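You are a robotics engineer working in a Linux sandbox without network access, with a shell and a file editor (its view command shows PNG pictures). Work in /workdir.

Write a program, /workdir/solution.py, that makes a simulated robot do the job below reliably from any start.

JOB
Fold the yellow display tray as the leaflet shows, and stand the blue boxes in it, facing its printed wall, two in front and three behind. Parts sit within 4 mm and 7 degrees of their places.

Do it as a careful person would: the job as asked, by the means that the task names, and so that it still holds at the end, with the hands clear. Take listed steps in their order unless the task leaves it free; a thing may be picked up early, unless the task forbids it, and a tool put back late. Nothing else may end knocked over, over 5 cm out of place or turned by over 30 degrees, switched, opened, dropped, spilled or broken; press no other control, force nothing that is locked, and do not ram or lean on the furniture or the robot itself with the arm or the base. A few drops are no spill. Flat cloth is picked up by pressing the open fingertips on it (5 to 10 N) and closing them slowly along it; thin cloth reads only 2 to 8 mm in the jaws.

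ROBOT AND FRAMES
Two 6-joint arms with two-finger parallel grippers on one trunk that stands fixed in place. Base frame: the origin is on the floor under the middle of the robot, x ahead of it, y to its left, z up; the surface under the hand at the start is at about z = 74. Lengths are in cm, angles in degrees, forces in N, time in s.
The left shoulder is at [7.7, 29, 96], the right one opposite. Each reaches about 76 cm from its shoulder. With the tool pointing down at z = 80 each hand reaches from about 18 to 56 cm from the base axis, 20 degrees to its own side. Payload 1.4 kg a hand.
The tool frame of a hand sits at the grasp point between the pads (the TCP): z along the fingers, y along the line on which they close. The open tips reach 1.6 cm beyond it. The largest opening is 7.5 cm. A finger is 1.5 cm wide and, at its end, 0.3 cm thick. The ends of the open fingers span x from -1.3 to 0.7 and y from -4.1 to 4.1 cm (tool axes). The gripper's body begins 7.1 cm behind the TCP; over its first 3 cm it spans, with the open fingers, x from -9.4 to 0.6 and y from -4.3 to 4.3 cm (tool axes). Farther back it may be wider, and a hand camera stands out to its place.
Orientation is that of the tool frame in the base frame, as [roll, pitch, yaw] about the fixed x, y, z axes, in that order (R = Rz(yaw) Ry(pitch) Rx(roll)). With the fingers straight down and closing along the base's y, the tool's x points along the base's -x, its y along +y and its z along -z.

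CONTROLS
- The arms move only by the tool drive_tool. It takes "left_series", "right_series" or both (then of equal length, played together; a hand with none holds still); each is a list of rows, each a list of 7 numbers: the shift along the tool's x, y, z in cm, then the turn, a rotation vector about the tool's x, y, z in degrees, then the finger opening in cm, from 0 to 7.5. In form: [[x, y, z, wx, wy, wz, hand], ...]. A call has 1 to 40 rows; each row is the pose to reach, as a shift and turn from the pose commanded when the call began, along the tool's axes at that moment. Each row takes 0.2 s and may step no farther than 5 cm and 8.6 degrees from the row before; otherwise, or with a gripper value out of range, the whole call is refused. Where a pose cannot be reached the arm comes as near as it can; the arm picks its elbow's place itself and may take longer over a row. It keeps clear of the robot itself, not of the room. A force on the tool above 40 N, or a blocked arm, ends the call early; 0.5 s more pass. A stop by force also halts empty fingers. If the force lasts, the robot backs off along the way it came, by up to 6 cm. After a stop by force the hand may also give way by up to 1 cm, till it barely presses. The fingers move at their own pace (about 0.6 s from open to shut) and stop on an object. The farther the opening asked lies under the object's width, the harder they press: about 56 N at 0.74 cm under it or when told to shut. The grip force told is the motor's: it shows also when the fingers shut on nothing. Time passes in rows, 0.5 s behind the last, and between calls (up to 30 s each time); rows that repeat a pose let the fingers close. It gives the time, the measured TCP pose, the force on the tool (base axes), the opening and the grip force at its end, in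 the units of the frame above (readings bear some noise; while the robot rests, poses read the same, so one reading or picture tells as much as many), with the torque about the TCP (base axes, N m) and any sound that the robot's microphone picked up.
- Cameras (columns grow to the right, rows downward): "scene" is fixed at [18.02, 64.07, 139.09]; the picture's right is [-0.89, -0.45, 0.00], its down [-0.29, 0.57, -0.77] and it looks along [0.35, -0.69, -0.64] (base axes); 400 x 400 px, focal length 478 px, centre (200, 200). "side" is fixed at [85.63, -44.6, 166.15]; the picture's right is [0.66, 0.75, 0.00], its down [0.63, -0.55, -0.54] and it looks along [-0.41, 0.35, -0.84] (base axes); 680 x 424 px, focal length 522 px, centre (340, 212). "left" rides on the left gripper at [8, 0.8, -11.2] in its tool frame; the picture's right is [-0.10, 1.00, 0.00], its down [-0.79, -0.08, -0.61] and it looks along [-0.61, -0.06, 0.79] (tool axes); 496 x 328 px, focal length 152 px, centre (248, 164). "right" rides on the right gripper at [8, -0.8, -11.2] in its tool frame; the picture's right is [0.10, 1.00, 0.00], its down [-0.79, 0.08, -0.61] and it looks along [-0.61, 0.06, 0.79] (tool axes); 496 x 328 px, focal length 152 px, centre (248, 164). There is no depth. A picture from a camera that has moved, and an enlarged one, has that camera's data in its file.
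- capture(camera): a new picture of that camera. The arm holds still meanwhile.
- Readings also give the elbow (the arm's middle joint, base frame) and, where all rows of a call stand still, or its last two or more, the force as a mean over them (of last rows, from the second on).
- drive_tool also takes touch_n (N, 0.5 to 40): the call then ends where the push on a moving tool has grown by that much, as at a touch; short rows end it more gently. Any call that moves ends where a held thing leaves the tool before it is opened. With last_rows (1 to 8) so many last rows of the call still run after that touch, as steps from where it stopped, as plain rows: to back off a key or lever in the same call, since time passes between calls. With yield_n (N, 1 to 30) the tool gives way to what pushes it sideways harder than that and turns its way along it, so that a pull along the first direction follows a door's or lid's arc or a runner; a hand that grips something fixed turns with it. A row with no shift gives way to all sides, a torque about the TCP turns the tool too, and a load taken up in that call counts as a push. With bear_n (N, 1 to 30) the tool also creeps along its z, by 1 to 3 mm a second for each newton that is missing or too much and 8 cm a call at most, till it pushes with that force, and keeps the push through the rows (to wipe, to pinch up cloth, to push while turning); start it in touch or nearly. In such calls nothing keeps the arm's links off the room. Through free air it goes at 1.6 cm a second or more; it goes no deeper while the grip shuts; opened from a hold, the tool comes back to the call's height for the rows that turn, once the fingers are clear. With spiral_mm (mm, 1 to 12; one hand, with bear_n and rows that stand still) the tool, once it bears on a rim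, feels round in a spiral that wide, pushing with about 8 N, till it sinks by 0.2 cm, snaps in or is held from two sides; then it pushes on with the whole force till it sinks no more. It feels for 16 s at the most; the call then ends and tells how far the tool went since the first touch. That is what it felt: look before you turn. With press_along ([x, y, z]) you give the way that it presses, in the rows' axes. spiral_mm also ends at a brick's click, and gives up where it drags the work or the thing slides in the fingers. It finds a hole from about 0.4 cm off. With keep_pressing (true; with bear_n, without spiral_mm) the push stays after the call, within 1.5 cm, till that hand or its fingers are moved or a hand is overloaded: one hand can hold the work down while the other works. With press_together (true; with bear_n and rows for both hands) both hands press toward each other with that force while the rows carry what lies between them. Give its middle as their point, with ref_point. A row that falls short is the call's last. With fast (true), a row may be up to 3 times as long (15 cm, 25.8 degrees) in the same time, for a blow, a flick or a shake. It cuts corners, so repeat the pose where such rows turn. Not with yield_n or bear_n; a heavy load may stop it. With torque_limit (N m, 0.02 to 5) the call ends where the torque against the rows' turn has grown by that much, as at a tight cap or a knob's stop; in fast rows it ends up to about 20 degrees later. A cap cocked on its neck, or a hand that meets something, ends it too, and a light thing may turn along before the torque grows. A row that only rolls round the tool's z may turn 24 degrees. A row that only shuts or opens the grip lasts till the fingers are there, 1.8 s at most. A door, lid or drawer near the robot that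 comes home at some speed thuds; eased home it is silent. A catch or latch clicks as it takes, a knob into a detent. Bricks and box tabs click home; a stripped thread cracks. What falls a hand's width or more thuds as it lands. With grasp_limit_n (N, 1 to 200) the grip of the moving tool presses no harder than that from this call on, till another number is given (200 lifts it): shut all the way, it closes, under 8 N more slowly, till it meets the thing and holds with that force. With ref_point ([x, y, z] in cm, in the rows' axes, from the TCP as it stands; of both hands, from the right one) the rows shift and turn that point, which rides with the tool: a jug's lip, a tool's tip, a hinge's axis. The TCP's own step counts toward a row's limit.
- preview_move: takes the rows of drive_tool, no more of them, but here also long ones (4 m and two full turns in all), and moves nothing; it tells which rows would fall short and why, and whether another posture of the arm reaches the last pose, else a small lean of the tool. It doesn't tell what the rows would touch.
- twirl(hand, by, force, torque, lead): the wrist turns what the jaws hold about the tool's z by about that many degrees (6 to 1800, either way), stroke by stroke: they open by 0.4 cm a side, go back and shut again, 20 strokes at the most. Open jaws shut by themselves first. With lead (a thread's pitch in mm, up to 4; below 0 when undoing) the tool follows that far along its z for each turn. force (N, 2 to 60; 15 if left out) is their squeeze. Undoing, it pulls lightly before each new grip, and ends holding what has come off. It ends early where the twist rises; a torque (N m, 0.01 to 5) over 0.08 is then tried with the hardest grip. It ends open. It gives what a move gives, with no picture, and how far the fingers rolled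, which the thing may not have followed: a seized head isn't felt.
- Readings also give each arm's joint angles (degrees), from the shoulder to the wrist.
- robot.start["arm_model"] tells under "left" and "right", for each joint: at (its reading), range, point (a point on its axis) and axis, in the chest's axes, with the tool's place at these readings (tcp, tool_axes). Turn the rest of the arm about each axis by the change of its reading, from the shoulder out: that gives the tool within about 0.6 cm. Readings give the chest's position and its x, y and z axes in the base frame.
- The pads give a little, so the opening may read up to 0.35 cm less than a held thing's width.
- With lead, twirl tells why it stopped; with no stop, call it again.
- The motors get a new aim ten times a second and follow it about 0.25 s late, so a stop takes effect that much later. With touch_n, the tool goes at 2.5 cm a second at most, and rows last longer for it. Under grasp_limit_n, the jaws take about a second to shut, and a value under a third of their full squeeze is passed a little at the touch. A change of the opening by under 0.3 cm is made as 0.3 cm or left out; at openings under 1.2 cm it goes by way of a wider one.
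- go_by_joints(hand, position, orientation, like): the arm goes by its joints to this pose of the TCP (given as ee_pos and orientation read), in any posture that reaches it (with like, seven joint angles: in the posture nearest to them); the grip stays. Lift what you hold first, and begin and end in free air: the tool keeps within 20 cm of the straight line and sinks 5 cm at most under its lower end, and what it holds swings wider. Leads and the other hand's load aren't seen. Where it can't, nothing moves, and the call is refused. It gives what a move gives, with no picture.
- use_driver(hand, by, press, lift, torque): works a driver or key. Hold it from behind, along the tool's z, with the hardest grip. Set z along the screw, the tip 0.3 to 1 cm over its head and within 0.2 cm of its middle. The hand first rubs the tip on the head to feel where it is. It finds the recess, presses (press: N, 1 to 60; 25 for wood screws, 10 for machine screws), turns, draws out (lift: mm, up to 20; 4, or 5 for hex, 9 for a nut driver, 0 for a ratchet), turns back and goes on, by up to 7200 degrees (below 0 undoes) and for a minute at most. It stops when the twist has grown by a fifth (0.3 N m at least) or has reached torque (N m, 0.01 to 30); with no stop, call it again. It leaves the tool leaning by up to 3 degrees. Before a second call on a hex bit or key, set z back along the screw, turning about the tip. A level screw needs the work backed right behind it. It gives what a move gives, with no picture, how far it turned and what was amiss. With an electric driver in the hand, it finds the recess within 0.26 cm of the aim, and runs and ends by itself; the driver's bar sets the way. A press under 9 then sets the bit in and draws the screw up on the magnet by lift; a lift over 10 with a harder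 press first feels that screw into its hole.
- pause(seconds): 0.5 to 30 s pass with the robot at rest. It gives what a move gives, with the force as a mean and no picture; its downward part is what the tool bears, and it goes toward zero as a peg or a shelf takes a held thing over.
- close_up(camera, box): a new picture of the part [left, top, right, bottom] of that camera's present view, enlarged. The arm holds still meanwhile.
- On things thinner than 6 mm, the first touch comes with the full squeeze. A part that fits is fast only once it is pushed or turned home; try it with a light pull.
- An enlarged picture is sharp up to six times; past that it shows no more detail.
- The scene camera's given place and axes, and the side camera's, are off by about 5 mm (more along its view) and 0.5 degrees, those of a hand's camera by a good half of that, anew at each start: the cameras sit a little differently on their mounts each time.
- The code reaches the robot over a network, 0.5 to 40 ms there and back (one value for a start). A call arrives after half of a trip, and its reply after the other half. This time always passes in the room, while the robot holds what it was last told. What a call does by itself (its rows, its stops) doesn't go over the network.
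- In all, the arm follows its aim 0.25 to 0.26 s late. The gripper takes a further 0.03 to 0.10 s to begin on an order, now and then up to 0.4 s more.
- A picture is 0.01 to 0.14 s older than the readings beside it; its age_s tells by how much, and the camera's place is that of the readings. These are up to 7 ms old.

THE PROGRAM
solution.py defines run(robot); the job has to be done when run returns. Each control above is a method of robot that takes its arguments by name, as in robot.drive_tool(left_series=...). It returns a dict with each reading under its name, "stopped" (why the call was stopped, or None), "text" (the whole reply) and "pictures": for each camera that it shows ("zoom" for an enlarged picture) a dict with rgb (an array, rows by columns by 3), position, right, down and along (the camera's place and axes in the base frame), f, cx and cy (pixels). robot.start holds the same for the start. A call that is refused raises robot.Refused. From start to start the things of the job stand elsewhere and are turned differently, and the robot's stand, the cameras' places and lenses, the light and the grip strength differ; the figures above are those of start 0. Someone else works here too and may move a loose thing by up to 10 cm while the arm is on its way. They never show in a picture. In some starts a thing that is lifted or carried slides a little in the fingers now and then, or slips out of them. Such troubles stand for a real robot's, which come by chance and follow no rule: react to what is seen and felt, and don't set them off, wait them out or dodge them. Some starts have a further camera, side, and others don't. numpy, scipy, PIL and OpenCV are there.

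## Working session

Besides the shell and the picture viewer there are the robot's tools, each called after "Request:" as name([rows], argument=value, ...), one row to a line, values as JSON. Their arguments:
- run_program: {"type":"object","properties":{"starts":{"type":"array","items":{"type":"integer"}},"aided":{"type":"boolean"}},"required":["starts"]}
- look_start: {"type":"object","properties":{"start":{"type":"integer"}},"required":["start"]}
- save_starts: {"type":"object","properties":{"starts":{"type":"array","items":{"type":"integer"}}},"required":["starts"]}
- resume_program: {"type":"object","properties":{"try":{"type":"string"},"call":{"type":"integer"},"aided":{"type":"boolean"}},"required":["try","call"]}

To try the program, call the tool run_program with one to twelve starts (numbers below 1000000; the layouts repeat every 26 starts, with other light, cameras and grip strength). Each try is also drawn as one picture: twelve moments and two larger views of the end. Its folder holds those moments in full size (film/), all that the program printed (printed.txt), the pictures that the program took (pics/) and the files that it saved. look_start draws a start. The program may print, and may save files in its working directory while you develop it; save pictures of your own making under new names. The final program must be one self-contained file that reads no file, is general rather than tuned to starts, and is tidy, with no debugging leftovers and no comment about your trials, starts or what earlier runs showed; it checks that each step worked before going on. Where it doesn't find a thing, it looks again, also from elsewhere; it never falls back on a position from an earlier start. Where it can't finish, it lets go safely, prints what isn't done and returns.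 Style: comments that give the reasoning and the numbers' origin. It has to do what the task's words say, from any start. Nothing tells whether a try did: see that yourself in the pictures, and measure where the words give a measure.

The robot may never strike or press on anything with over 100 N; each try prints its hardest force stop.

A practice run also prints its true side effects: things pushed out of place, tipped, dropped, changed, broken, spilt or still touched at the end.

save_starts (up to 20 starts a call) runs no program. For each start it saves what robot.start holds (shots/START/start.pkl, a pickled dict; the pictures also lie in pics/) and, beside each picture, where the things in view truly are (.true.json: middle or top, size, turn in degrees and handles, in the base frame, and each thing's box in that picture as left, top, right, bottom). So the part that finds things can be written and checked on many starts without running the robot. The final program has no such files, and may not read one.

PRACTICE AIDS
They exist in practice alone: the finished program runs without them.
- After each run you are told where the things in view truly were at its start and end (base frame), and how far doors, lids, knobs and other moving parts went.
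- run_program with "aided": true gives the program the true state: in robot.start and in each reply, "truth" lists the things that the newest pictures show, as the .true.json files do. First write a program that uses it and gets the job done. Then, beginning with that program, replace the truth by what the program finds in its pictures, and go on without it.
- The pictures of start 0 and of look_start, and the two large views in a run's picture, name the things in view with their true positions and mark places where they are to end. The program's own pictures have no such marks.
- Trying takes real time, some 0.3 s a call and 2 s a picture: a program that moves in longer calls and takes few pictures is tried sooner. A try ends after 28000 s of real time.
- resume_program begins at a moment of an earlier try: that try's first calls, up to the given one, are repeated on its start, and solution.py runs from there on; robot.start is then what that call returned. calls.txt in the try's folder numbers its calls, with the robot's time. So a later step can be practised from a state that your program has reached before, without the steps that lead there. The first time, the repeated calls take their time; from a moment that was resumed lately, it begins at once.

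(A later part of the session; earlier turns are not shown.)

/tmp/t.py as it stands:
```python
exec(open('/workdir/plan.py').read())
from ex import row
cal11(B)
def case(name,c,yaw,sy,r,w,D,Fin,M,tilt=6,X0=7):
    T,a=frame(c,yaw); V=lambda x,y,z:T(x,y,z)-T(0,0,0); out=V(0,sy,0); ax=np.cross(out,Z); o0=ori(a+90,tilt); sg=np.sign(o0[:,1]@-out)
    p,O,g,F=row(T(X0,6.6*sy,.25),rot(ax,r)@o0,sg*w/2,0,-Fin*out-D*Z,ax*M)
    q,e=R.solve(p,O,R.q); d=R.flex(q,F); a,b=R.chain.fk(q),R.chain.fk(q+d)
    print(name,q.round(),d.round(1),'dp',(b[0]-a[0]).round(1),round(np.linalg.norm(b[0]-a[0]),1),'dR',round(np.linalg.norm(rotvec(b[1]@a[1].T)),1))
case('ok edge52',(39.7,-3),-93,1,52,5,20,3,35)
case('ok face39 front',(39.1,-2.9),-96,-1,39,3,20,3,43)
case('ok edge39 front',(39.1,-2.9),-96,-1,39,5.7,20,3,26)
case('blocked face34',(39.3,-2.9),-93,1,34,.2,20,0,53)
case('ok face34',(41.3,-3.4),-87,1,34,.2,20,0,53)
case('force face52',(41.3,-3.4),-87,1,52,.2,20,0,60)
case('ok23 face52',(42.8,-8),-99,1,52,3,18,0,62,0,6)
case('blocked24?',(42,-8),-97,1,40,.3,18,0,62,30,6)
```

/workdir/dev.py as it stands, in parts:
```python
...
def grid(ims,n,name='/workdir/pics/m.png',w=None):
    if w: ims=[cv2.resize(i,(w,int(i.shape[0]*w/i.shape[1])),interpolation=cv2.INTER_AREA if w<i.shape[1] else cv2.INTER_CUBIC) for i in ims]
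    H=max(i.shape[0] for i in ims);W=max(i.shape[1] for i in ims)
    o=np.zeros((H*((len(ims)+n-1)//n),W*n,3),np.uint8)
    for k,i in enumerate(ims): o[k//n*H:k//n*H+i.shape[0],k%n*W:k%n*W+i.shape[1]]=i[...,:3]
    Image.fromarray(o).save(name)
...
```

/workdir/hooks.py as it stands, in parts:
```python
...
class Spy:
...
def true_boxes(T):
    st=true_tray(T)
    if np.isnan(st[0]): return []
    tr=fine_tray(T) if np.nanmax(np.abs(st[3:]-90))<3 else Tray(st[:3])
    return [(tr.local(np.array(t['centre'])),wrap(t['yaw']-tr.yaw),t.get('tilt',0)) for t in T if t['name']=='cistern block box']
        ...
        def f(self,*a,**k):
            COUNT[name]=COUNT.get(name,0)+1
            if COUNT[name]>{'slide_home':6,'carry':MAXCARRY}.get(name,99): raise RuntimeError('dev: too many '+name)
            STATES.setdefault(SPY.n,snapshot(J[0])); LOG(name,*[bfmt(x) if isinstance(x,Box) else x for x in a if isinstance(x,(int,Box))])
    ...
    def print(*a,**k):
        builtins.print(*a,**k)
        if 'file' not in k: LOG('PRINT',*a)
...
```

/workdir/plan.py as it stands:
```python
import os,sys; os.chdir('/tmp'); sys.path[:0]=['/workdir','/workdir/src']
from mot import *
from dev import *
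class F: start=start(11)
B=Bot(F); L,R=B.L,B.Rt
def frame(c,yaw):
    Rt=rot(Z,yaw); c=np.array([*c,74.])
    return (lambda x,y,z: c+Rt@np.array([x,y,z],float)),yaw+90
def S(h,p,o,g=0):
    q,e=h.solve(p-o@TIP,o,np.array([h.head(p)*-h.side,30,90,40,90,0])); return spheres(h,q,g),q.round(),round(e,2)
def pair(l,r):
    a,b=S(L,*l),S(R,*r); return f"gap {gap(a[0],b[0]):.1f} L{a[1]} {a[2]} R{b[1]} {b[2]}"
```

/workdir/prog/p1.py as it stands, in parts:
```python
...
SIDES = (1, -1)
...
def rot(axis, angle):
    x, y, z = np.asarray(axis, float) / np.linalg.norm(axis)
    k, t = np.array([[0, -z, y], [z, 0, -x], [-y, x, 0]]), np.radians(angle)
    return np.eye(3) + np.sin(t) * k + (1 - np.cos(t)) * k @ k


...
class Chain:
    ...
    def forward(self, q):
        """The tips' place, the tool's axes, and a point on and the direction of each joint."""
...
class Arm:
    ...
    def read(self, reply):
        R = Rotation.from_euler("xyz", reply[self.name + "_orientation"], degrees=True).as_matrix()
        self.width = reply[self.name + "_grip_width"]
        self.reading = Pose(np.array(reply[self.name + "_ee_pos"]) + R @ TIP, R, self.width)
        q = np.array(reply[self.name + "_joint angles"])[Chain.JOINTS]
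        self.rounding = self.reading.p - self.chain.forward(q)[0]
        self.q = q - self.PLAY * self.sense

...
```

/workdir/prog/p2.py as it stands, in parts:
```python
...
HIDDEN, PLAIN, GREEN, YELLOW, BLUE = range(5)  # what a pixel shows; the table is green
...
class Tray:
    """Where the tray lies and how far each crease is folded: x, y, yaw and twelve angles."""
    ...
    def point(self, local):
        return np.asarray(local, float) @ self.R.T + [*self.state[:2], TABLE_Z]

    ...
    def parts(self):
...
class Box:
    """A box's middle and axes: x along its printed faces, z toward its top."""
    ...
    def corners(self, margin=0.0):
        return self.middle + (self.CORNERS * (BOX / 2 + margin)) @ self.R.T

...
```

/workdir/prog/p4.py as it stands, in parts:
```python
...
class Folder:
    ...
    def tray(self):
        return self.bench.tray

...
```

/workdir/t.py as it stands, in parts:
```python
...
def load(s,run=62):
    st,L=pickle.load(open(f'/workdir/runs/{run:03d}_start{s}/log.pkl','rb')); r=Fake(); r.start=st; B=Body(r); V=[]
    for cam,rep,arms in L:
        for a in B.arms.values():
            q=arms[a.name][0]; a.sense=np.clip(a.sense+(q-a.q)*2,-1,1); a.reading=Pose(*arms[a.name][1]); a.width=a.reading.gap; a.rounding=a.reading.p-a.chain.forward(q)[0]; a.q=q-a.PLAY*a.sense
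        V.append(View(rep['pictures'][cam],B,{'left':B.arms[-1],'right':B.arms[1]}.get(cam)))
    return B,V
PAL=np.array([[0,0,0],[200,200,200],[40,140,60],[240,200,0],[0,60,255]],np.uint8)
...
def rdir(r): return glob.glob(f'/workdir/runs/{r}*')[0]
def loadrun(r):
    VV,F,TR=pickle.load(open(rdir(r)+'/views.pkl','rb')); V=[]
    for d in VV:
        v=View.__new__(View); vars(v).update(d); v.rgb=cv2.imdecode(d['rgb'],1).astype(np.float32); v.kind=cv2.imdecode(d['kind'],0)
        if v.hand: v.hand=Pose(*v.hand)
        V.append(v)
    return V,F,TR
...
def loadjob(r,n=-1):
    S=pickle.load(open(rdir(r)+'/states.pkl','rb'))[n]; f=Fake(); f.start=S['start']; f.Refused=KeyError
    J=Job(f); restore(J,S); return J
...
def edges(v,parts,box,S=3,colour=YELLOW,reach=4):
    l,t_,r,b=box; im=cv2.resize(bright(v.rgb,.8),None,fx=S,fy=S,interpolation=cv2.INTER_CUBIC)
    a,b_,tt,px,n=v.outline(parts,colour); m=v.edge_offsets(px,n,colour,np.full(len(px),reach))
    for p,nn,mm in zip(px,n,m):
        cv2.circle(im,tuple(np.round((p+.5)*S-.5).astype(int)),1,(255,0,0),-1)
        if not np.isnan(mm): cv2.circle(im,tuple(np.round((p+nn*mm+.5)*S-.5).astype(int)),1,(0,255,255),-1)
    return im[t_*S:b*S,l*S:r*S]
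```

```bash
cd /workdir && python3 lg.py 075_start6 b | head -8 | cut -c1-120;  python3 lg.py 075_start12 b | grep -v " m \[" | cut -c1-150 | head -40; python3 lg.py 075_start10 b | cut -c1-130 | tail -22
```

```text
== 075_start6
441 PRINT the tray is not where it was; looking again
462 boxes [66.3 -29.3 4.1 y-131] [61.8 20.6 4.1 y-10 r5.7] [45.3 -44.0 4.1 y160 r3.0] [58.7 13.0 4.1 y-18 r5.4] [31.7 -4
464 carry [58.7 13.0 4.1 y-18 r5.4]
475 PRINT the tray is not where it was; looking again
496 boxes [66.3 -29.3 4.1 y-131] [61.8 20.6 4.1 y-10 r5.7] [45.3 -44.0 4.1 y160 r3.0] [59.1 12.8 4.1 y-17 r6.4] [31.7 -4
498 carry [59.1 12.8 4.1 y-17 r6.4]
511 PRINT the tray is not where it was; looking again
== 075_start12
347 carry [62.7 -16.4 4.1 y-89 r1.2]
358 v68 held right w5.4 t31 [-0. -0.34 1.33] [-6.57 0. 0. ] err [0.68 0.37 -1.18] true tilt 1
369 carry [50.5 -17.5 4.1 y-176 r2.9]
392 carry [38.1 -7.7 4.3 y-97 r4.9]
400 v75 held right w3.6 t0 [0.36 0. 0.03] [-0. -6.6 -0. ] err [-0.73 0.08 -0.06] true tilt 1
418 carry [38.2 -8.8 4.3 y-97 r6.5]
426 v78 held right w3.6 t0 [0.39 -0. 0.26] [-0. -8.28 0. ] err [-0.61 0.08 -0.19] true tilt 1
436 settle 0.08 7 [0.07 0.07 0.13] -> [-0.16 -0.1 -0.01]
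440 carry [37.9 -9.1 4.3 y-96 r7.5]
448 v81 held right w3.6 t0 [0.55 0. 0.29] [-0. -7.93 -0. ] err [-0.64 0.06 -0.19] true tilt 0
463 carry [37.9 -9.4 4.3 y-97 r8.8]
471 v84 held right w3.6 t0 [0.14 0. 0.3 ] [-0. -8.19 -0. ] err [-0.36 0.07 -0.31] true tilt 0
492 carry [52.8 -33.8 4.1 y176 r4.4]
510 v88 FAIL (35.8 -1.6 -97.3) | d [0. 1.1 2.7]
510 true (35.8 -2.7 -100.0) W 89 89 E - 90 - 90 R 90 89 90 L 90 89 91
519 carry [38.5 -1.8 4.3 y-97 r5.9]
542 carry [33.7 38.4 4.1 y47 r2.8]
553 PRINT the tray is not where it was; looking again
597 v115 FAIL (35.4 -3.3 -95.8) | d [0.1 1.2 1.2]
597 true (35.3 -4.5 -97.0) W 89 89 E 90 - 90 90 R 90 89 - L 90 89 91
607 boxes [36.4 -44.3 4.1 y155 r4.5] [54.0 35.8 4.1 y27 r4.0] [35.2 39.8 2.7 y-1 LYING] [38.6 -3.9 4.1 y-93 r3.3] [38.0 -10.6 4.1 y-98 r2.9]
609 carry [37.9 -10.7 4.1 y-97 r3.9]
628 v123 FAIL (35.4 -3.4 -95.1) | d [0.1 1.1 1.9]
628 true (35.3 -4.5 -97.0) W 89 89 E - 90 - 90 R 90 89 90 L 90 89 91
637 carry [37.6 -10.6 4.3 y-96 r5.5]
646 v129 held right w3.6 t0 [-0.17 0. -0.33] [-0. -5.87 -0. ] err [-0.12 0.1 0.25] true tilt 0
659 settle 0.08 7 [-0.03 -0.08 0.57] -> [0.08 -0.31 0.24]
663 carry [37.6 -11.0 4.3 y-92 r7.5]
671 v132 held right w3.6 t0 [-0.11 0. -0.26] [-0. -5.85 0. ] err [-0.09 0.13 0.22] true tilt 0
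685 settle 0.08 7 [0.01 0.05 0.29] -> [-0.04 -0.27 0.15]
689 v133 FAIL (35.4 -3.4 -95.2) | d [0.1 1.2 1.8]
689 true (35.3 -4.6 -97.0) W 90 90 E - 90 - 90 R 90 89 90 L 90 89 91
698 carry [37.7 -10.6 4.3 y-95 r9.0]
708 v139 held right w3.6 t0 [0.13 -0. -0.01] [-0. -7.37 -0. ] err [-0.42 0.11 0.05] true tilt 0
723 carry [37.6 -11.2 4.3 y-95 r10.6]
725 v141 measure False [7.5 2.89] 0.3 r10.6 true [7.62 2.98] 0.4
725 PRINT a box is not where it was; looking again
765 v159 FAIL (35.4 -3.4 -95.5) | d [0.1 1.2 1.5]
765 true (35.3 -4.6 -97.0) W 90 90 E 90 - 90 90 R 90 89 - L 90 89 91
797 v157 m [-6.3 3.14] -0.4 r8.4 true [-6.37 3. ] -0.3
804 v158 held left w3.6 t1 [0.01 0. -0.98] [0. 0.21 -0. ] err [0.15 0.12 0.98] true tilt 0
821 settle 0.08 7 [-0.05 -0.05 0.85] -> [0.11 0.61 0.29]
825 v159 FAIL (37.9 -1.2 -89.0) | d [-0.7 0. -0. ]
825 true (38.6 -1.2 -89.0) W 89 89 E - 90 - 90 R 90 89 90 L 90 88 91
835 v159 m [-7.31 2.96] 7.9 r9.3 true [-7.39 3.02] 8.8
835 v159 m [6.71 2.83] 0.7 r14.7 true [6.81 2.93] 1.8
835 v159 m [3.28 -3.12] -0.6 r7.9 true [3.29 -3.1 ] -0.2
835 v159 m [1.08 2.35] -2.8 r17.5 true [1.1 2.45] -2.2
835 v159 m [-3.43 -3.24] -1.1 r8.0 true [-3.52 -3.26] -1.2
835 carry [40.3 -2.2 4.3 y-92 r17.5]
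835 carry [40.3 -2.2 4.3 y-92 r17.5]
837 v164 m [1.05 2.54] -3.4 r17.6 true [1.1 2.45] -2.2
852 carry [26.0 -2.4 4.1 y-96 r17.6]
862 v168 held right w3.6 t1 [0.56 -0. 0.44] [-0. -9.07 0. ] err [-0.67 -0.05 -0.37] true tilt 0
875 PRINT a box is not in the jaws; looking again
918 v186 FAIL (38.1 -1.3 -89.2) | d [-0.5 -0. -0.2]
918 true (38.6 -1.3 -89.0) W 90 90 E - 90 90 90 R - 89 90 L 90 88 91
966 v208 FAIL (38.2 -1.4 -89.1) | d [-0.4 -0.1 -0.1]
966 true (38.6 -1.3 -89.0) W 90 90 E - 90 90 90 R - 89 90 L 90 88 91
976 PRINT Not done: only 2 boxes were found
977 END cpu 71
```

```bash
cd /workdir && export OMP_NUM_THREADS=1 OPENBLAS_NUM_THREADS=1 && cat >> t.py <<'E'
def true_box(v,tray,near=None):
    """true boxes in the program's gauge (tray = estimate of the tray in this view)"""
    B=[Box(tray.point(p),rot(Z,tray.yaw+yaw)) for p,yaw,tilt in true_boxes(v.truth)]
    return B if near is None else min(B,key=lambda b:np.linalg.norm(b.middle-near))
def tray_at(F,n): return Tray([f for f in F if f['n']<=n][-1]['after'])
def kinds(v,box,S):
    l,t_,r,b=box; return cv2.resize(PAL[v.kind[t_:b,l:r]],None,fx=S,fy=S,interpolation=0)
E
python3 -c "
from t import *
V,F,TR=loadrun('075_start3'); v=V[76]; b=true_box(v,tray_at(F,v.n),v.hand.p); bx=(180,70,330,220)
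A=[edges(v,[b.corners()],bx,3,BLUE,8),kinds(v,bx,3)]
V,F,TR=loadrun('075_start6'); v=[v for v in V if v.n<=441][-1]; tr=tray_at(F,v.n); bx=(100,0,325,225)
A+=[edges(v,tr.parts(),bx,2),kinds(v,bx,2)]
V,F,TR=loadrun('075_start10'); v=V[159]; tr=tray_at(F,v.n); bx=(110,0,335,225)
A+=[edges(v,tr.parts(),bx,2),kinds(v,bx,2)]
grid(A[::2]+A[1::2],3)
"
```

```text
(no output)
```

View /workdir/pics/m.png

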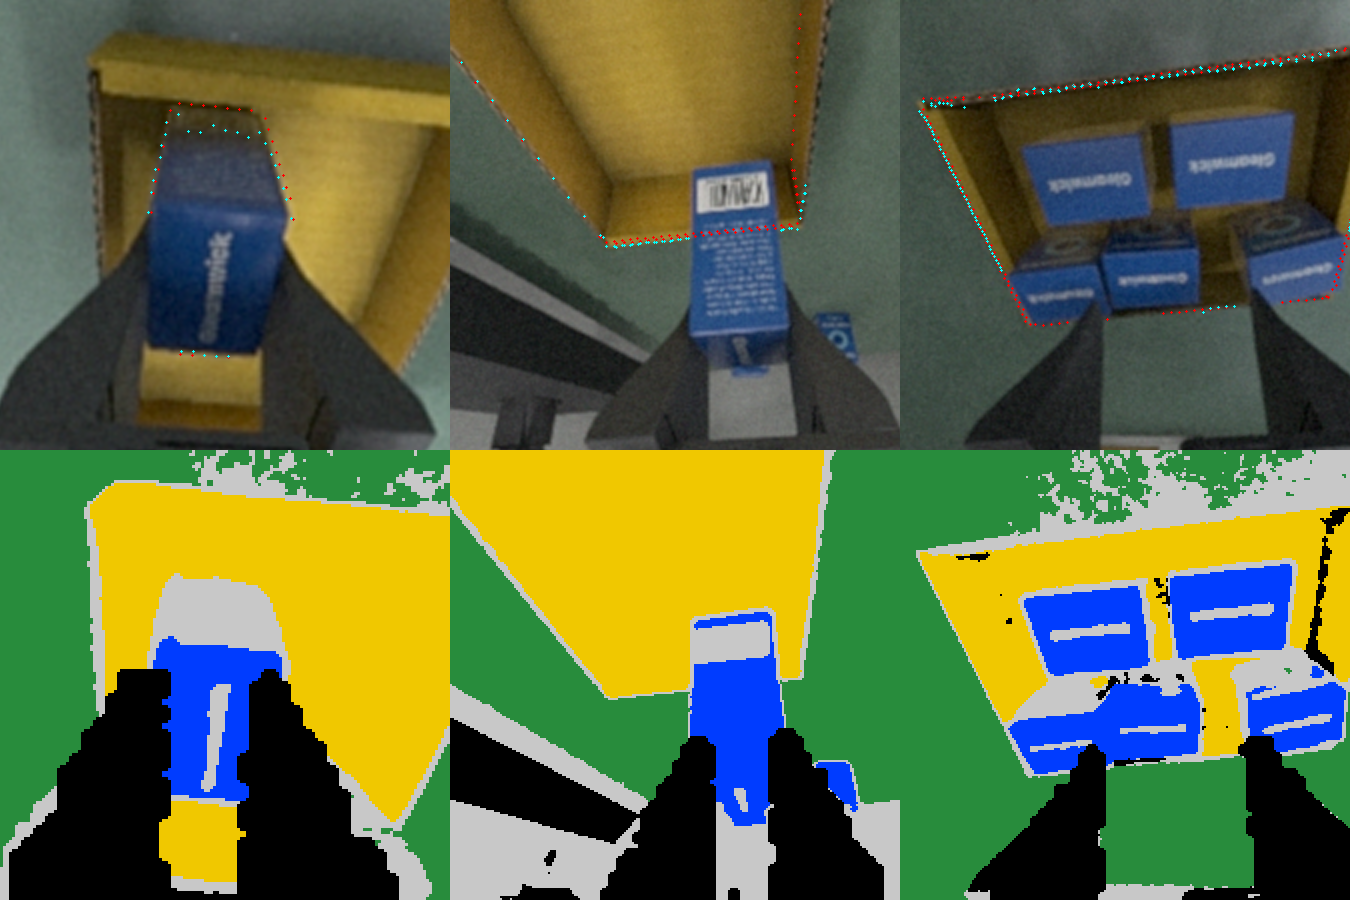

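```bash
cd /workdir && export OMP_NUM_THREADS=1 OPENBLAS_NUM_THREADS=1 && cat > t12.py <<'E'
from t import *
def grav(arm,q):
    p,R,c,a=arm.chain.forward(q+arm.errors[:6]); w=p+R@[-3.5,0,-15]
    return (np.cross(Z,w-c)*a).sum(1)
for r in sys.argv[1:]:
    J=loadjob(r); T=pickle.load(open(rdir(r)+'/states.pkl','rb'))['track']
    for sx in SIDES:
        arm=J.bench.arms[sx]; D=[t for t in T if t[1]==sx and t[6]>83]
        lag=np.array([t[3]-t[5] for t in D]); S=np.array([t[4] for t in D]); G=np.array([grav(arm,t[2]) for t in D]); s=f'{r[4:]} {sx:2d} n{len(D)}'
        for j in range(6):
            ok=np.abs(S[:,j])>.99; A=np.c_[S[ok,j],G[ok,j]/np.abs(G[:,j]).mean() if j in(1,2,3,4) else np.ones(ok.sum())]
            x=least_squares(lambda x:A@x-lag[ok,j],[0,0],loss='soft_l1',f_scale=.1).x; s+=f' | {x[0]:.2f} {x[1]:5.2f} ~{np.std(A@x-lag[ok,j]):.2f}'
        print(s)
E
python3 t12.py 075_start3 075_start6 075_start10 075_start12
cat > t13.py <<'E'
from t import *
for r in sys.argv[1:]:
    V,F,TR=loadrun(r); J=loadjob(r); first={}; out=[]; prev=None
    for n,t,stop,rep,T in TR:
        B=[x for x in T if x['name'].startswith('cis')]
        for sx,arm in J.bench.arms.items():
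            if arm.name+'_ee_pos' not in rep: continue
            arm.sense*=0; arm.read(rep); h=arm.now
            if 3<arm.width<5.6 and rep[arm.name+'_grip_force']>5:
                x=min(B,key=lambda x:np.linalg.norm(x['centre']-h.p)); d=(x['centre']-h.p)@h.R
                if sx in first and (np.abs(d-first[sx]).max()>.35): out.append(f'{n}:{(d-first[sx]).round(1)} t{x["tilt"]} z{x["centre"][2]-78.1:.1f}'); first[sx]=d
                first.setdefault(sx,d)
            else: first.pop(sx,None)
    print(r,*out)
E
python3 t13.py 075_start3 075_start6 075_start10 075_start12 067_start0 067_start1 067_start2 | cut -c1-700
```

```text
start3  1 n149 | 0.21 -0.07 ~0.16 | 0.77  0.02 ~0.22 | 0.47 -0.21 ~0.33 | 0.38  0.01 ~0.26 | 0.30 -0.02 ~0.23 | 0.43 -0.13 ~0.16
start3 -1 n46 | 0.31 -0.20 ~0.33 | 0.72 -0.02 ~0.27 | 0.57 -0.34 ~0.35 | 0.40  0.11 ~0.34 | 0.29 -0.14 ~0.67 | 0.40 -0.10 ~0.21
start6  1 n104 | 0.20 -0.03 ~0.33 | 0.74 -0.01 ~0.44 | 0.57 -0.14 ~0.90 | 0.35 -0.07 ~1.35 | 0.37 -0.06 ~0.64 | 0.30  0.02 ~0.42
start6 -1 n106 | 0.21 -0.23 ~0.27 | 0.71  0.02 ~0.40 | 0.50 -0.11 ~0.51 | 0.47  0.07 ~0.37 | 0.47 -0.01 ~0.48 | 0.40 -0.04 ~0.25
start10  1 n199 | 0.23 -0.05 ~0.20 | 0.79 -0.12 ~0.46 | 0.48 -0.23 ~0.55 | 0.35  0.16 ~0.43 | 0.39  0.03 ~0.36 | 0.48 -0.07 ~0.23
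start10 -1 n150 | 0.23 -0.47 ~0.28 | 0.76 -0.17 ~0.51 | 0.45 -0.43 ~0.52 | 0.46  0.03 ~0.38 | 0.35 -0.02 ~0.53 | 0.40 -0.15 ~0.35
start12  1 n192 | 0.23 -0.10 ~0.20 | 0.67  0.08 ~0.28 | 0.44 -0.16 ~0.39 | 0.28  0.05 ~0.36 | 0.29 -0.03 ~0.22 | 0.49 -0.01 ~0.21
start12 -1 n111 | 0.27 -0.38 ~0.28 | 0.74  0.03 ~0.47 | 0.57 -0.60 ~0.55 | 0.45  0.22 ~0.54 | 0.36 -0.15 ~0.62 | 0.30 -0.08 ~0.24
075_start3 46:[-0.6  0.  -0.1] t1 z1.9 61:[ 0.  -0.7 -0.1] t1 z1.8 95:[ 0.4 -0.   0. ] t1 z1.7 207:[ -1.7  10.8 -19. ] t0 z0.0
075_start6 46:[-1.   0.9  0.4] t1 z2.1 95:[2.1 0.4 0.2] t0 z1.2 109:[1.9 0.7 0.1] t1 z1.3 439:[ 1.  -0.3 -0.5] t1 z7.6 441:[-0.9 -0.1  0.4] t0 z2.1 473:[ 0.9 -0.2 -0.4] t1 z7.5 475:[-0.9 -0.   0.4] t0 z2.2 509:[ 0.9 -0.  -0.4] t1 z7.2 511:[-0.9 -0.1  0.4] t0 z1.9 541:[ 0.9 -0.3 -0.4] t1 z7.7 543:[-0.9  0.   0.3] t1 z2.3 580:[ 0.9 -0.3 -0.5] t1 z6.9 582:[-0.9 -0.1  0.5] t0 z1.5
075_start10 64:[-0.2  1.2  0.4] t0 z1.9 100:[1.3 1.  0.1] t1 z1.5 542:[ 0.8 -1.1 -0.2] t1 z7.4 568:[ 0.7  0.4 -0.2] t1 z6.8 632:[ 0.9  1.2 -0.5] t1 z1.5 651:[ 0.7 -1.1 -0.2] t1 z10.1 683:[ 0.9 -0.9  0. ] t1 z1.6 711:[ 0.5 -1.3 -0.1] t0 z10.0 819:[ 0.4  0.1 -0.4] t0 z0.3
075_start12 46:[-2.1  0.3 -0. ] t1 z1.9 61:[-0.2 -2.   0.4] t3 z1.4 357:[-1.7  1.   1.1] t1 z1.6 377:[ 0.6  1.6 -0. ] t1 z7.0 480:[-0.3 -0.   0.7] t4 z1.3 499:[ 0.1  1.6 -0.1] t0 z10.2 551:[1.3 1.9 1.1] t41 z6.0 553:[ 0.8 -1.9  0. ] t39 z0.8
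067_start0 47:[0.5 1.1 0. ] t0 z1.5 81:[-0.1 -0.7  0. ] t1 z1.9 96:[-0.2  0.8  0. ] t1 z1.9 160:[-1.3 -1.2  0.6] t0 z2.2
067_start1 47:[0.9 0.3 0.1] t1 z1.7 64:[-0.1  0.4  0. ] t0 z1.4 86:[-0.1  1.8 -0.3] t1 z2.3 101:[-0.7  1.3  0.6] t1 z1.4 225:[ -2.1  12.  -19.5] t0 z0.0
067_start2 47:[ 1.1 -1.2  0.1] t0 z1.0 62:[-0.8 -0.6  0. ] t1 z1.8 86:[-0.7 -1.4  0.1] t1 z1.6 392:[ 1.5 -1.4 -0.4] t2 z7.1 420:[ 0.7  2.5 -0.6] t2 z1.9 434:[ 1.4 -1.6 -0.4] t2 z9.6
```

```bash
cd /workdir; wc -l prog/*.py; cat prog/p3.py
```

```text
  394 prog/p1.py
  549 prog/p2.py
  399 prog/p3.py
  379 prog/p4.py
  111 prog/p5.py
 1832 total
# ---------------------------------------------------------------- the bench

# Where the tray is folded: near enough for the wrists to roll over both long walls, far enough
# for the hand cameras to stay off the robot's stand.
HOME = np.array([36.5, -1.5, -94.0])
# What the hands sweep below a box's height while they fold, in the tray's frame.
ELBOW_ROOM = [strip(-24, 15.5, 24, 15.5), strip(-36, 7.5, 36, 7.5) + 4 * Y]
OVER_BOXES = TABLE_Z + 11.5  # fingertips this high pass over everything on the table

# Views for the right hand, mirrored for the left: x, distance from the middle, z, heading,
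# tilt, roll. They move every joint widely, and the first three cover that side of the table.
LOOKS = [(36, 28, 92, 20, 0, 0), (49, 29, 91, 0, 15, 0), (47, 16, 88, 85, 5, -10),
         (44, 8, 86, 90, 10, -30), (40, 10, 93, 15, 10, 0), (37, 6, 86, 0, 32, 0),
         (40, 2, 86, -40, 10, 10), (39, 10, 86, 0, 5, 30), (40, 16, 86, 0, 8, -15)]


def cloud(parts):
    """Points all over some convex parts: along the lines between each two of their corners."""
    return np.vstack([np.linspace(part[a], part[b], 12).reshape(-1, 3) for part in parts
                      for a, b in [np.triu_indices(len(part), 1)]])


def distance_map(mask):
    """Each cell's distance from the nearest cell of a mask on the table's map."""
    return CELL * cv2.distanceTransform((mask == 0).astype(np.uint8), cv2.DIST_L2, 5)


def footprint(parts):
    return fill(MAP.shape, [cells(part) for part in parts]) > 0


class Bench:
    """What is known of the table, the tray and the boxes, and the looks that keep it true."""

    def __init__(self, robot):
        self.body = Body(robot)
        self.arms = self.body.arms
        self.tray = Tray([*MAP.mean((0, 1))[:2], -90])
        self.boxes = []
        self.open = np.zeros(MAP.shape[:2], bool)  # where bare table or the flat blank was seen

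    def rise(self, *arms):
        """Take the push off, then go straight up. A loaded arm is a bent spring: let go of what
        it leans on, it would strike the table."""
        self.body.move({arm: [arm.now._replace(gap=arm.aim.gap)] for arm in arms})
        paths = {}
        for arm in arms:
            up = arm.aim.raised(max(0, OVER_BOXES - arm.aim.p[2]))
            inward = (arm.chain.points[0] - up.p) * [1, 1, 0]
            ways = [up._replace(p=up.p + share * inward) for share in (0, 0.05, 0.1, -0.05, 0.2)]
            way = next((pose for pose in ways if arm.reaches(pose, room=0.5)), up)
            paths[arm] = [arm.aim.toward(up, 0.2), way]
        self.body.move(paths, step=2.0)

    def park(self, *arms):
        goals = {arm: Pose(np.array([30.0, -38 * arm.sx, 92]), facing(0)) for arm in arms}
        goals = {arm: goal for arm, goal in goals.items() if np.linalg.norm(arm.aim.p - goal.p) > 2}
        low = [arm for arm in goals if arm.aim.p[2] < OVER_BOXES - 0.5]
        if low:
            self.rise(*low)
        if goals:
            self.body.travel(goals)

    def reach_over(self, arm, pose):
        """Go to a pose in free air, with the other arm out of the way."""
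        self.park(self.arms[-arm.sx])
        if arm.aim.p[2] < min(OVER_BOXES, pose.p[2]) - 1.5:
            self.rise(arm)
        self.body.travel({arm: pose})

    def tour(self, looks):
        views = []
        for sx, arm in self.arms.items():
            for x, out, z, heading, tilt, roll in looks:
                pose = Pose(np.array([x, -sx * out, z], float), facing(sx * heading, tilt, sx * roll))
                if arm.reaches(pose):
                    self.reach_over(arm, pose)
                    views.append(self.body.look(arm))
        return views

    def survey(self):
        """Calibrate the arms on the blank, map the table and find the boxes."""
        self.park(*self.arms.values())
        for _ in range(3):  # the views disagree if the blank is moved meanwhile
            views = self.tour(LOOKS)
            self.tray = Tray([*MAP.mean((0, 1))[:2], -90])
            self.tray.search(views[1::3], np.arange(-90, 90, 5))
            if calibrate(self.body, views, self.tray):
                break
            for arm in self.arms.values():
                arm.errors = np.zeros(18)
        else:
            raise Trouble("the flat blank was not found")
        for arm in self.arms.values():
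            arm.aim = arm.pose_at(arm.aim_q)
        green = sum(view.kind_at(view.pixels(MAP)) == GREEN for view in views) >= 2
        near = distance_map(np.pad(green | footprint(self.tray.parts()), 20)) < 7
        self.open = (distance_map(~near) >= 7)[20:-20, 20:-20]  # with what the boxes hide
        self.open &= MAP[..., 0] > STAND[0]
        self.count_boxes(views)

    def count_boxes(self, views=None):
        """Find all five boxes; those that are still where they were keep what is known of them."""
        for looks in (LOOKS[:3], LOOKS[3:], LOOKS):
            views = views or self.tour(looks)
            self.see_tray(views[2::3])
            kept = []
            for box in self.boxes:
                blue, seen = np.sum([box.blue_share(view) for view in box.best_views(views)], 0)
                if blue > 0.7 * seen > 0:
                    kept.append(box)
            self.boxes = kept + find_boxes(views, self.open, kept, len(PLACES) - len(kept))
            if len(self.boxes) == len(PLACES):
                return
            views = None
        raise Trouble(f"only {len(self.boxes)} boxes were found")

    def see_tray(self, views, *change):
        """Follow the tray in these views, or else look for it from elsewhere."""
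        if not (self.tray.follow(views, *change) or self.tray.follow(self.tour(LOOKS[2:5:2]), *change)):
            raise Trouble("the tray was lost from sight")

    def floor_under(self, point):
        return CARD if (np.abs(self.tray.local(point)[:2]) < [END_X[0], WALL_Y]).all() else 0.0

    def place(self, index):
        return Box.resting(self.tray.point((*PLACES[index], 0)), self.tray.yaw, floor=CARD)


# ---------------------------------------------------------------- moving boxes

class Grasp(namedtuple("Grasp", "arm p R width")):
    """A hand's pose in a box's frame, and the box's width between the jaws."""

    def on(self, box, gap=0.0):
        return Pose(box.middle + box.R @ self.p, box.R @ self.R, gap)

    def holding(self, hand):
        R = hand.R @ self.R.T
        return Box(hand.p - R @ self.p, R)


class Porter:
    """Plans and makes the moves of boxes."""

    GRIP = 10.0   # N: holds the 110 g many times over and spares the carton
    WEIGHT = 1.1  # N

    def __init__(self, bench):
        self.bench, self.body = bench, bench.body

    def obstacles(self, box):
        others = [other.corners() for other in self.bench.boxes if other is not box]
        points = cloud(self.bench.tray.parts() + others)
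        return points[points[:, 2] > TABLE_Z + 0.6]

    def opening(self, grasp, box):
        """In the tray the rows stand 2.5 cm apart, which leaves the fingers little room."""
        return min(7.5, grasp.width + (1.1 if self.bench.floor_under(box.middle) else 2.2))

    @staticmethod
    def has_room(arm, pose, obstacles):
        balls = hand_balls(pose)
        return ((balls[:, 2] - balls[:, 3]).min() > TABLE_Z + 0.2
                and arm.reaches(pose)
                and (cdist(balls[:, :3], obstacles).min(1) - balls[:, 3]).min() > 0.1)

    def grasps(self, box, obstacles):
        """The ways to take a box 1.8 cm under its top, the most upright first. Leaning the
        fingers about the jaws' line gains reach, and lets a fallen box be stood up."""
        found = []
        for tilt in (0, 15, 30, 42, 52) if box.standing else (60, 70, 90, 45, 30, 105, 120, 15, 135):
            for turn, arm in itertools.product((0, 180, 90, 270), self.bench.arms.values()):
                R = facing(turn, tilt)
                grasp = Grasp(arm, (BOX[2] / 2 - 1.8) * Z + R[:, 2], R, BOX[0 if turn % 180 else 1])
                pose = grasp.on(box, self.opening(grasp, box))
                if self.has_room(arm, pose, obstacles) and arm.reaches(self.over(pose)):
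                    found.append(grasp)
        return found

    @staticmethod
    def over(pose):
        return pose.raised(max(4, OVER_BOXES - pose.p[2]))

    def route(self, grasp, box, goal, obstacles):
        """The hand's poses from over a box to over its goal, as low as the way allows, or None."""
        arm, start, end = grasp.arm, grasp.on(box), grasp.on(goal)
        if not (self.has_room(arm, grasp.on(goal, self.opening(grasp, goal)), obstacles)
                and arm.reaches(self.over(end))):
            return None

        def heading(pose):  # counted from the arm's own direction, as the last joint's stops are
            radial = turn_between(Z, X, pose.p - arm.chain.points[0])
            return radial + wrap(turn_between(Z, Y, pose.R[:, 1]) - radial)

        turn = heading(end) - heading(start)
        unturned = end._replace(R=rot(Z, -turn) @ end.R)
        level = [start.toward(unturned, t) for t in np.linspace(0, 1, 13)]
        level = [pose._replace(R=rot(Z, turn * i / 12) @ pose.R, load=np.r_[self.WEIGHT * Z, 0, 0, 0])
                 for i, pose in enumerate(level)]

        def clear(pose):
            return (grasp.holding(pose).distance(obstacles).min() > 0.9
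                    and self.has_room(arm, pose, obstacles))

        # Lifts that pass over the blank, a wall, a box. One that slips out low stays upright.
        lifts = (1.5 if box.standing else 3.5, 7.0, 9.7)
        least = [next((lift for lift in lifts if clear(pose.raised(lift))), lifts[-1]) for pose in level]
        way = [pose.raised(max(least[max(0, i - 1):i + 2])) for i, pose in enumerate(level)]
        return way if all(map(clear, way)) else None

    def plan(self, box, goals):
        """The first of the goals that the box can be carried to, with the grasp for it."""
        obstacles = self.obstacles(box)
        grasps = self.grasps(box, obstacles)
        for goal in goals if grasps else ():
            for grasp in grasps:
                slim = grasp.width == BOX[1] and -grasp.R[2, 2] > cos(35)  # as the tray needs it
                if (slim or not self.bench.floor_under(goal.middle)) and self.route(grasp, box, goal, obstacles):
                    return grasp, goal
        return None

    def spots(self, box, keep_out):
        """Free spots on the table, the nearest first, and those last that would hinder folding."""
        bench = self.bench
        others = footprint([other.corners() for other in bench.boxes if other is not box])
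        edge = distance_map(~bench.open)
        free = ((edge > 4.5) & (np.roll(edge, -10, 0) > 4.5)  # the hand overhangs toward the leaflet
                & (distance_map(others) > 6)
                & (distance_map(keep_out | footprint(bench.tray.parts())) > 4.2))
        hinders = distance_map(footprint([Tray(HOME).point(part) for part in ELBOW_ROOM])) < 6
        out = np.min([np.linalg.norm((MAP - arm.chain.points[0])[..., :2], axis=-1)
                      for arm in bench.arms.values()], 0)
        cost = (np.linalg.norm(MAP - box.middle, axis=-1) + 80 * hinders * (not bench.tray.locked[3])
                + 2 * np.abs(out - np.clip(out, 22, 47)))  # the span of an upright hand
        spots, cost = MAP[::3, ::3][free[::3, ::3]], cost[::3, ::3][free[::3, ::3]]
        return spots[np.argsort(cost)]

    def waiting_places(self, box, keep_out):
        """Places from which one hand can later take the box straight into the tray."""
        obstacles = self.obstacles(box)
        for spot in self.spots(box, keep_out)[:400]:
            arm = self.bench.arms[1 if spot[1] < HOME[1] else -1]
            radial = turn_between(Z, X, spot - arm.chain.points[0])
            for heading in radial + arm.sx * np.array([0, 30, -30, 60, -60, 90]):
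                hands = (Pose(spot + 5.5 * Z, facing(heading, tilt), 6) for tilt in (0, 15, 30))
                if any(self.has_room(arm, hand, obstacles) and arm.reaches(hand.raised(10.5), room=8)
                       for hand in hands):
                    yield Box.resting(spot, heading + 90 + 90 * arm.sx)

    def lying_places(self, box, keep_out):
        """Places near an arm, with the top pointing away, from which a fallen box can be stood up."""
        up = np.eye(3)[np.abs(box.R[2, :2]).argmax()]
        up *= np.sign(box.R[2] @ up)
        for spot, arm in itertools.product(self.spots(box, keep_out), self.bench.arms.values()):
            out = (spot - arm.chain.points[0]) * [1, 1, 0]
            if 27 < np.linalg.norm(out) < 39 and np.linalg.norm(spot - box.middle) > 4:
                yield Box.resting(spot, turn_between(Z, X, out), np.array([Z, np.cross(up, Z), up]))

    def measure(self, box, view):
        """Update a box from a near view; returns whether it is there."""
        box.looks += 1
        inside = self.bench.floor_under(box.middle)
        # The tray's walls hide what is lower than they are.
        seen = box.measured([view], 1.2, WALL + 0.5 if inside and box.standing else None)
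        named = (seen if seen.share > 0.4 else box).by_name(view) if box.standing else None
        if not named and seen.share < 0.55:
            return False
        seen = named or seen
        box.middle, box.R, box.read = seen.middle, seen.R, seen.read
        return True

    def approach(self, box, goals):
        """Hover over a box until a look from there confirms the plan for it."""
        for _ in range(5):
            plan = self.plan(box, goals())
            if not plan:
                return None
            arm = plan[0].arm
            hover = self.over(plan[0].on(box, 7.5))
            self.bench.reach_over(arm, hover)
            before = Box(box.middle, box.R)
            if not self.measure(box, self.body.look(arm)):
                raise Trouble("a box is not where it was")
            if np.abs(box.corners() - before.corners()).max() < 1.0 and next(iter(goals()), None):
                return plan
        raise Trouble("a box could not be measured")

    def lower(self, arm, pose):
        self.body.move({arm: [pose]})
        off = arm.now.p - pose.p
        if off[2] > 0.9 or np.linalg.norm(off[:2]) > 1.1:
            raise Trouble("something is in the hand's way")

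    def carry(self, box, goals):
        """Take a box to the first of goals() that can be reached; returns whether there was one."""
        plan = self.approach(box, goals)
        way = plan and self.route(plan[0], box, plan[1], self.obstacles(box))
        if not way:
            return False
        grasp, goal = self.pick(plan[0], box), plan[1]
        arm, body = grasp.arm, self.body
        body.move({arm: way[:1]}, step=1.5)
        body.move({arm: way[1:] + way[-1:]}, step=2.5, turn=8.0)
        self.check_hold(grasp)
        try:
            self.put(grasp, goal)
        except Trouble:  # back to where it stood, which is the one place known to be free
            self.check_hold(grasp)
            body.move({arm: way[::-1]}, step=2.0, turn=8.0)
            raise
        box.middle, box.R = goal.middle, goal.R
        if self.bench.floor_under(goal.middle):
            box.placings += 1
            self.inspect(arm)
        elif not self.measure(box, body.look(arm)):
            raise Trouble("a box did not stay where it was put")
        return True

    def pick(self, grasp, box):
        """Close the jaws on a box; returns the grasp as it came out."""
        arm, pose = grasp.arm, grasp.on(box, self.opening(grasp, box))
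        self.body.move({arm: [pose.raised(3.8)] * 2}, step=2.0)
        self.body.settle(arm, 0.25)
        self.lower(arm, pose)
        self.body.move({arm: [pose._replace(gap=0.0)] * 6}, grip=self.GRIP)
        self.check_hold(grasp)
        hand = arm.now  # the jaws centre and square the box; the rest of their error stays in the hold
        off = pose.R @ ((hand.p - pose.p) @ pose.R * [1, 0, 1])
        return grasp._replace(p=grasp.p + off @ box.R, R=grasp.R @ rot(Y, rotvec(pose.R.T @ hand.R)[1]))

    def put(self, grasp, goal):
        """Set down a box that is held over its goal. It is let go just as it touches: pressed
        against the floor, it would jump aside."""
        arm, view, inside = grasp.arm, self.body.look(grasp.arm), self.bench.floor_under(goal.middle)
        if inside and self.bench.tray.has_moved(view):
            raise Trouble("the tray is not where it was")
        pose = self.as_held(grasp, view).on(goal)._replace(load=arm.aim.load)
        foot = (goal.middle * [1, 1, 0] + TABLE_Z * Z - pose.p) @ pose.R
        self.body.move({arm: [pose.raised(arm.aim.p[2] - pose.p[2])]})
        for height, within in ((0.9, 0.15), (0.15, 0.08)) if inside else ((0.9, 0.4), (0.1, 0.25)):
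            self.lower(arm, pose.raised(height))
            self.body.settle(arm, within, foot)
        self.check_hold(grasp)
        opened = Pose(pose.p, pose.R, self.opening(grasp, goal))
        self.body.move({arm: [arm.aim._replace(gap=opened.gap)] * 3})
        self.body.move({arm: [opened.raised(3.5)] + [self.over(opened)._replace(gap=7.5)] * 3})

    def inspect(self, arm):
        """Measure the tray and the boxes in it in one picture that shows its whole rim, so that
        the camera's own errors cancel."""
        bench = self.bench
        poses = (bench.tray.pose(arm.sx, Pose(np.array([0, 2.3 - tilt / 17, 12]), facing(90, tilt), 7.5))
                 for tilt in range(0, 41, 5))
        bench.reach_over(arm, next((pose for pose in poses if arm.reaches(pose)), arm.aim))
        view = self.body.look(arm)
        bench.see_tray([view])
        bench.tray.refine(view)
        if not all([self.measure(box, view) for box in bench.boxes if bench.floor_under(box.middle)]):
            raise Trouble("a box in the tray is not where it was")

    @staticmethod
    def check_hold(grasp):
        if not -0.6 < grasp.arm.width - grasp.width < 0.5:
            raise Trouble("a box is not in the jaws")

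    @staticmethod
    def as_held(grasp, view):
        """The grasp as the hand's camera shows it: a box may slide and turn between the pads."""
        hand, box = view.hand, grasp.holding(view.hand)

        def slid(x, box=box):
            turn = rot(hand.R[:, 1], x[2])
            return Box(hand.p + turn @ (box.middle - hand.p) + hand.R @ [x[0], 0, x[1]], turn @ box.R)

        found = fit(lambda x: [slid(x).corners()], np.zeros(3), [0.5, 0.5, 5], [view], BLUE)
        if found.share > 0.6 and np.abs(slid(found.x).corners() - box.corners()).max() > 0.6:
            box = slid(found.x)
        named = box.by_name(view)
        if named:
            box.middle += hand.R @ ((named.middle - box.middle) @ hand.R * [1, 0, 1])
        return grasp._replace(p=box.R.T @ (hand.p - box.middle), R=box.R.T @ hand.R)

    def set_aside(self, box, keep_out):
        if not (self.carry(box, lambda: self.waiting_places(box, keep_out))
                or not box.standing and self.carry(box, lambda: self.lying_places(box, keep_out))):
            raise Trouble("a box cannot be moved from where it is")

    def clear(self, keep_out):
        """Set aside every box that stands on these cells of the map."""
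        for _ in range(2 * len(PLACES)):
            boxes = [box for box in self.bench.boxes if (footprint([box.corners()]) & keep_out).any()]
            if not boxes:
                return
            self.set_aside(max(boxes, key=lambda box: (bool(self.grasps(box, self.obstacles(box))),
                                                       box.middle[0])), keep_out)
        raise Trouble("boxes remain in the way")
```

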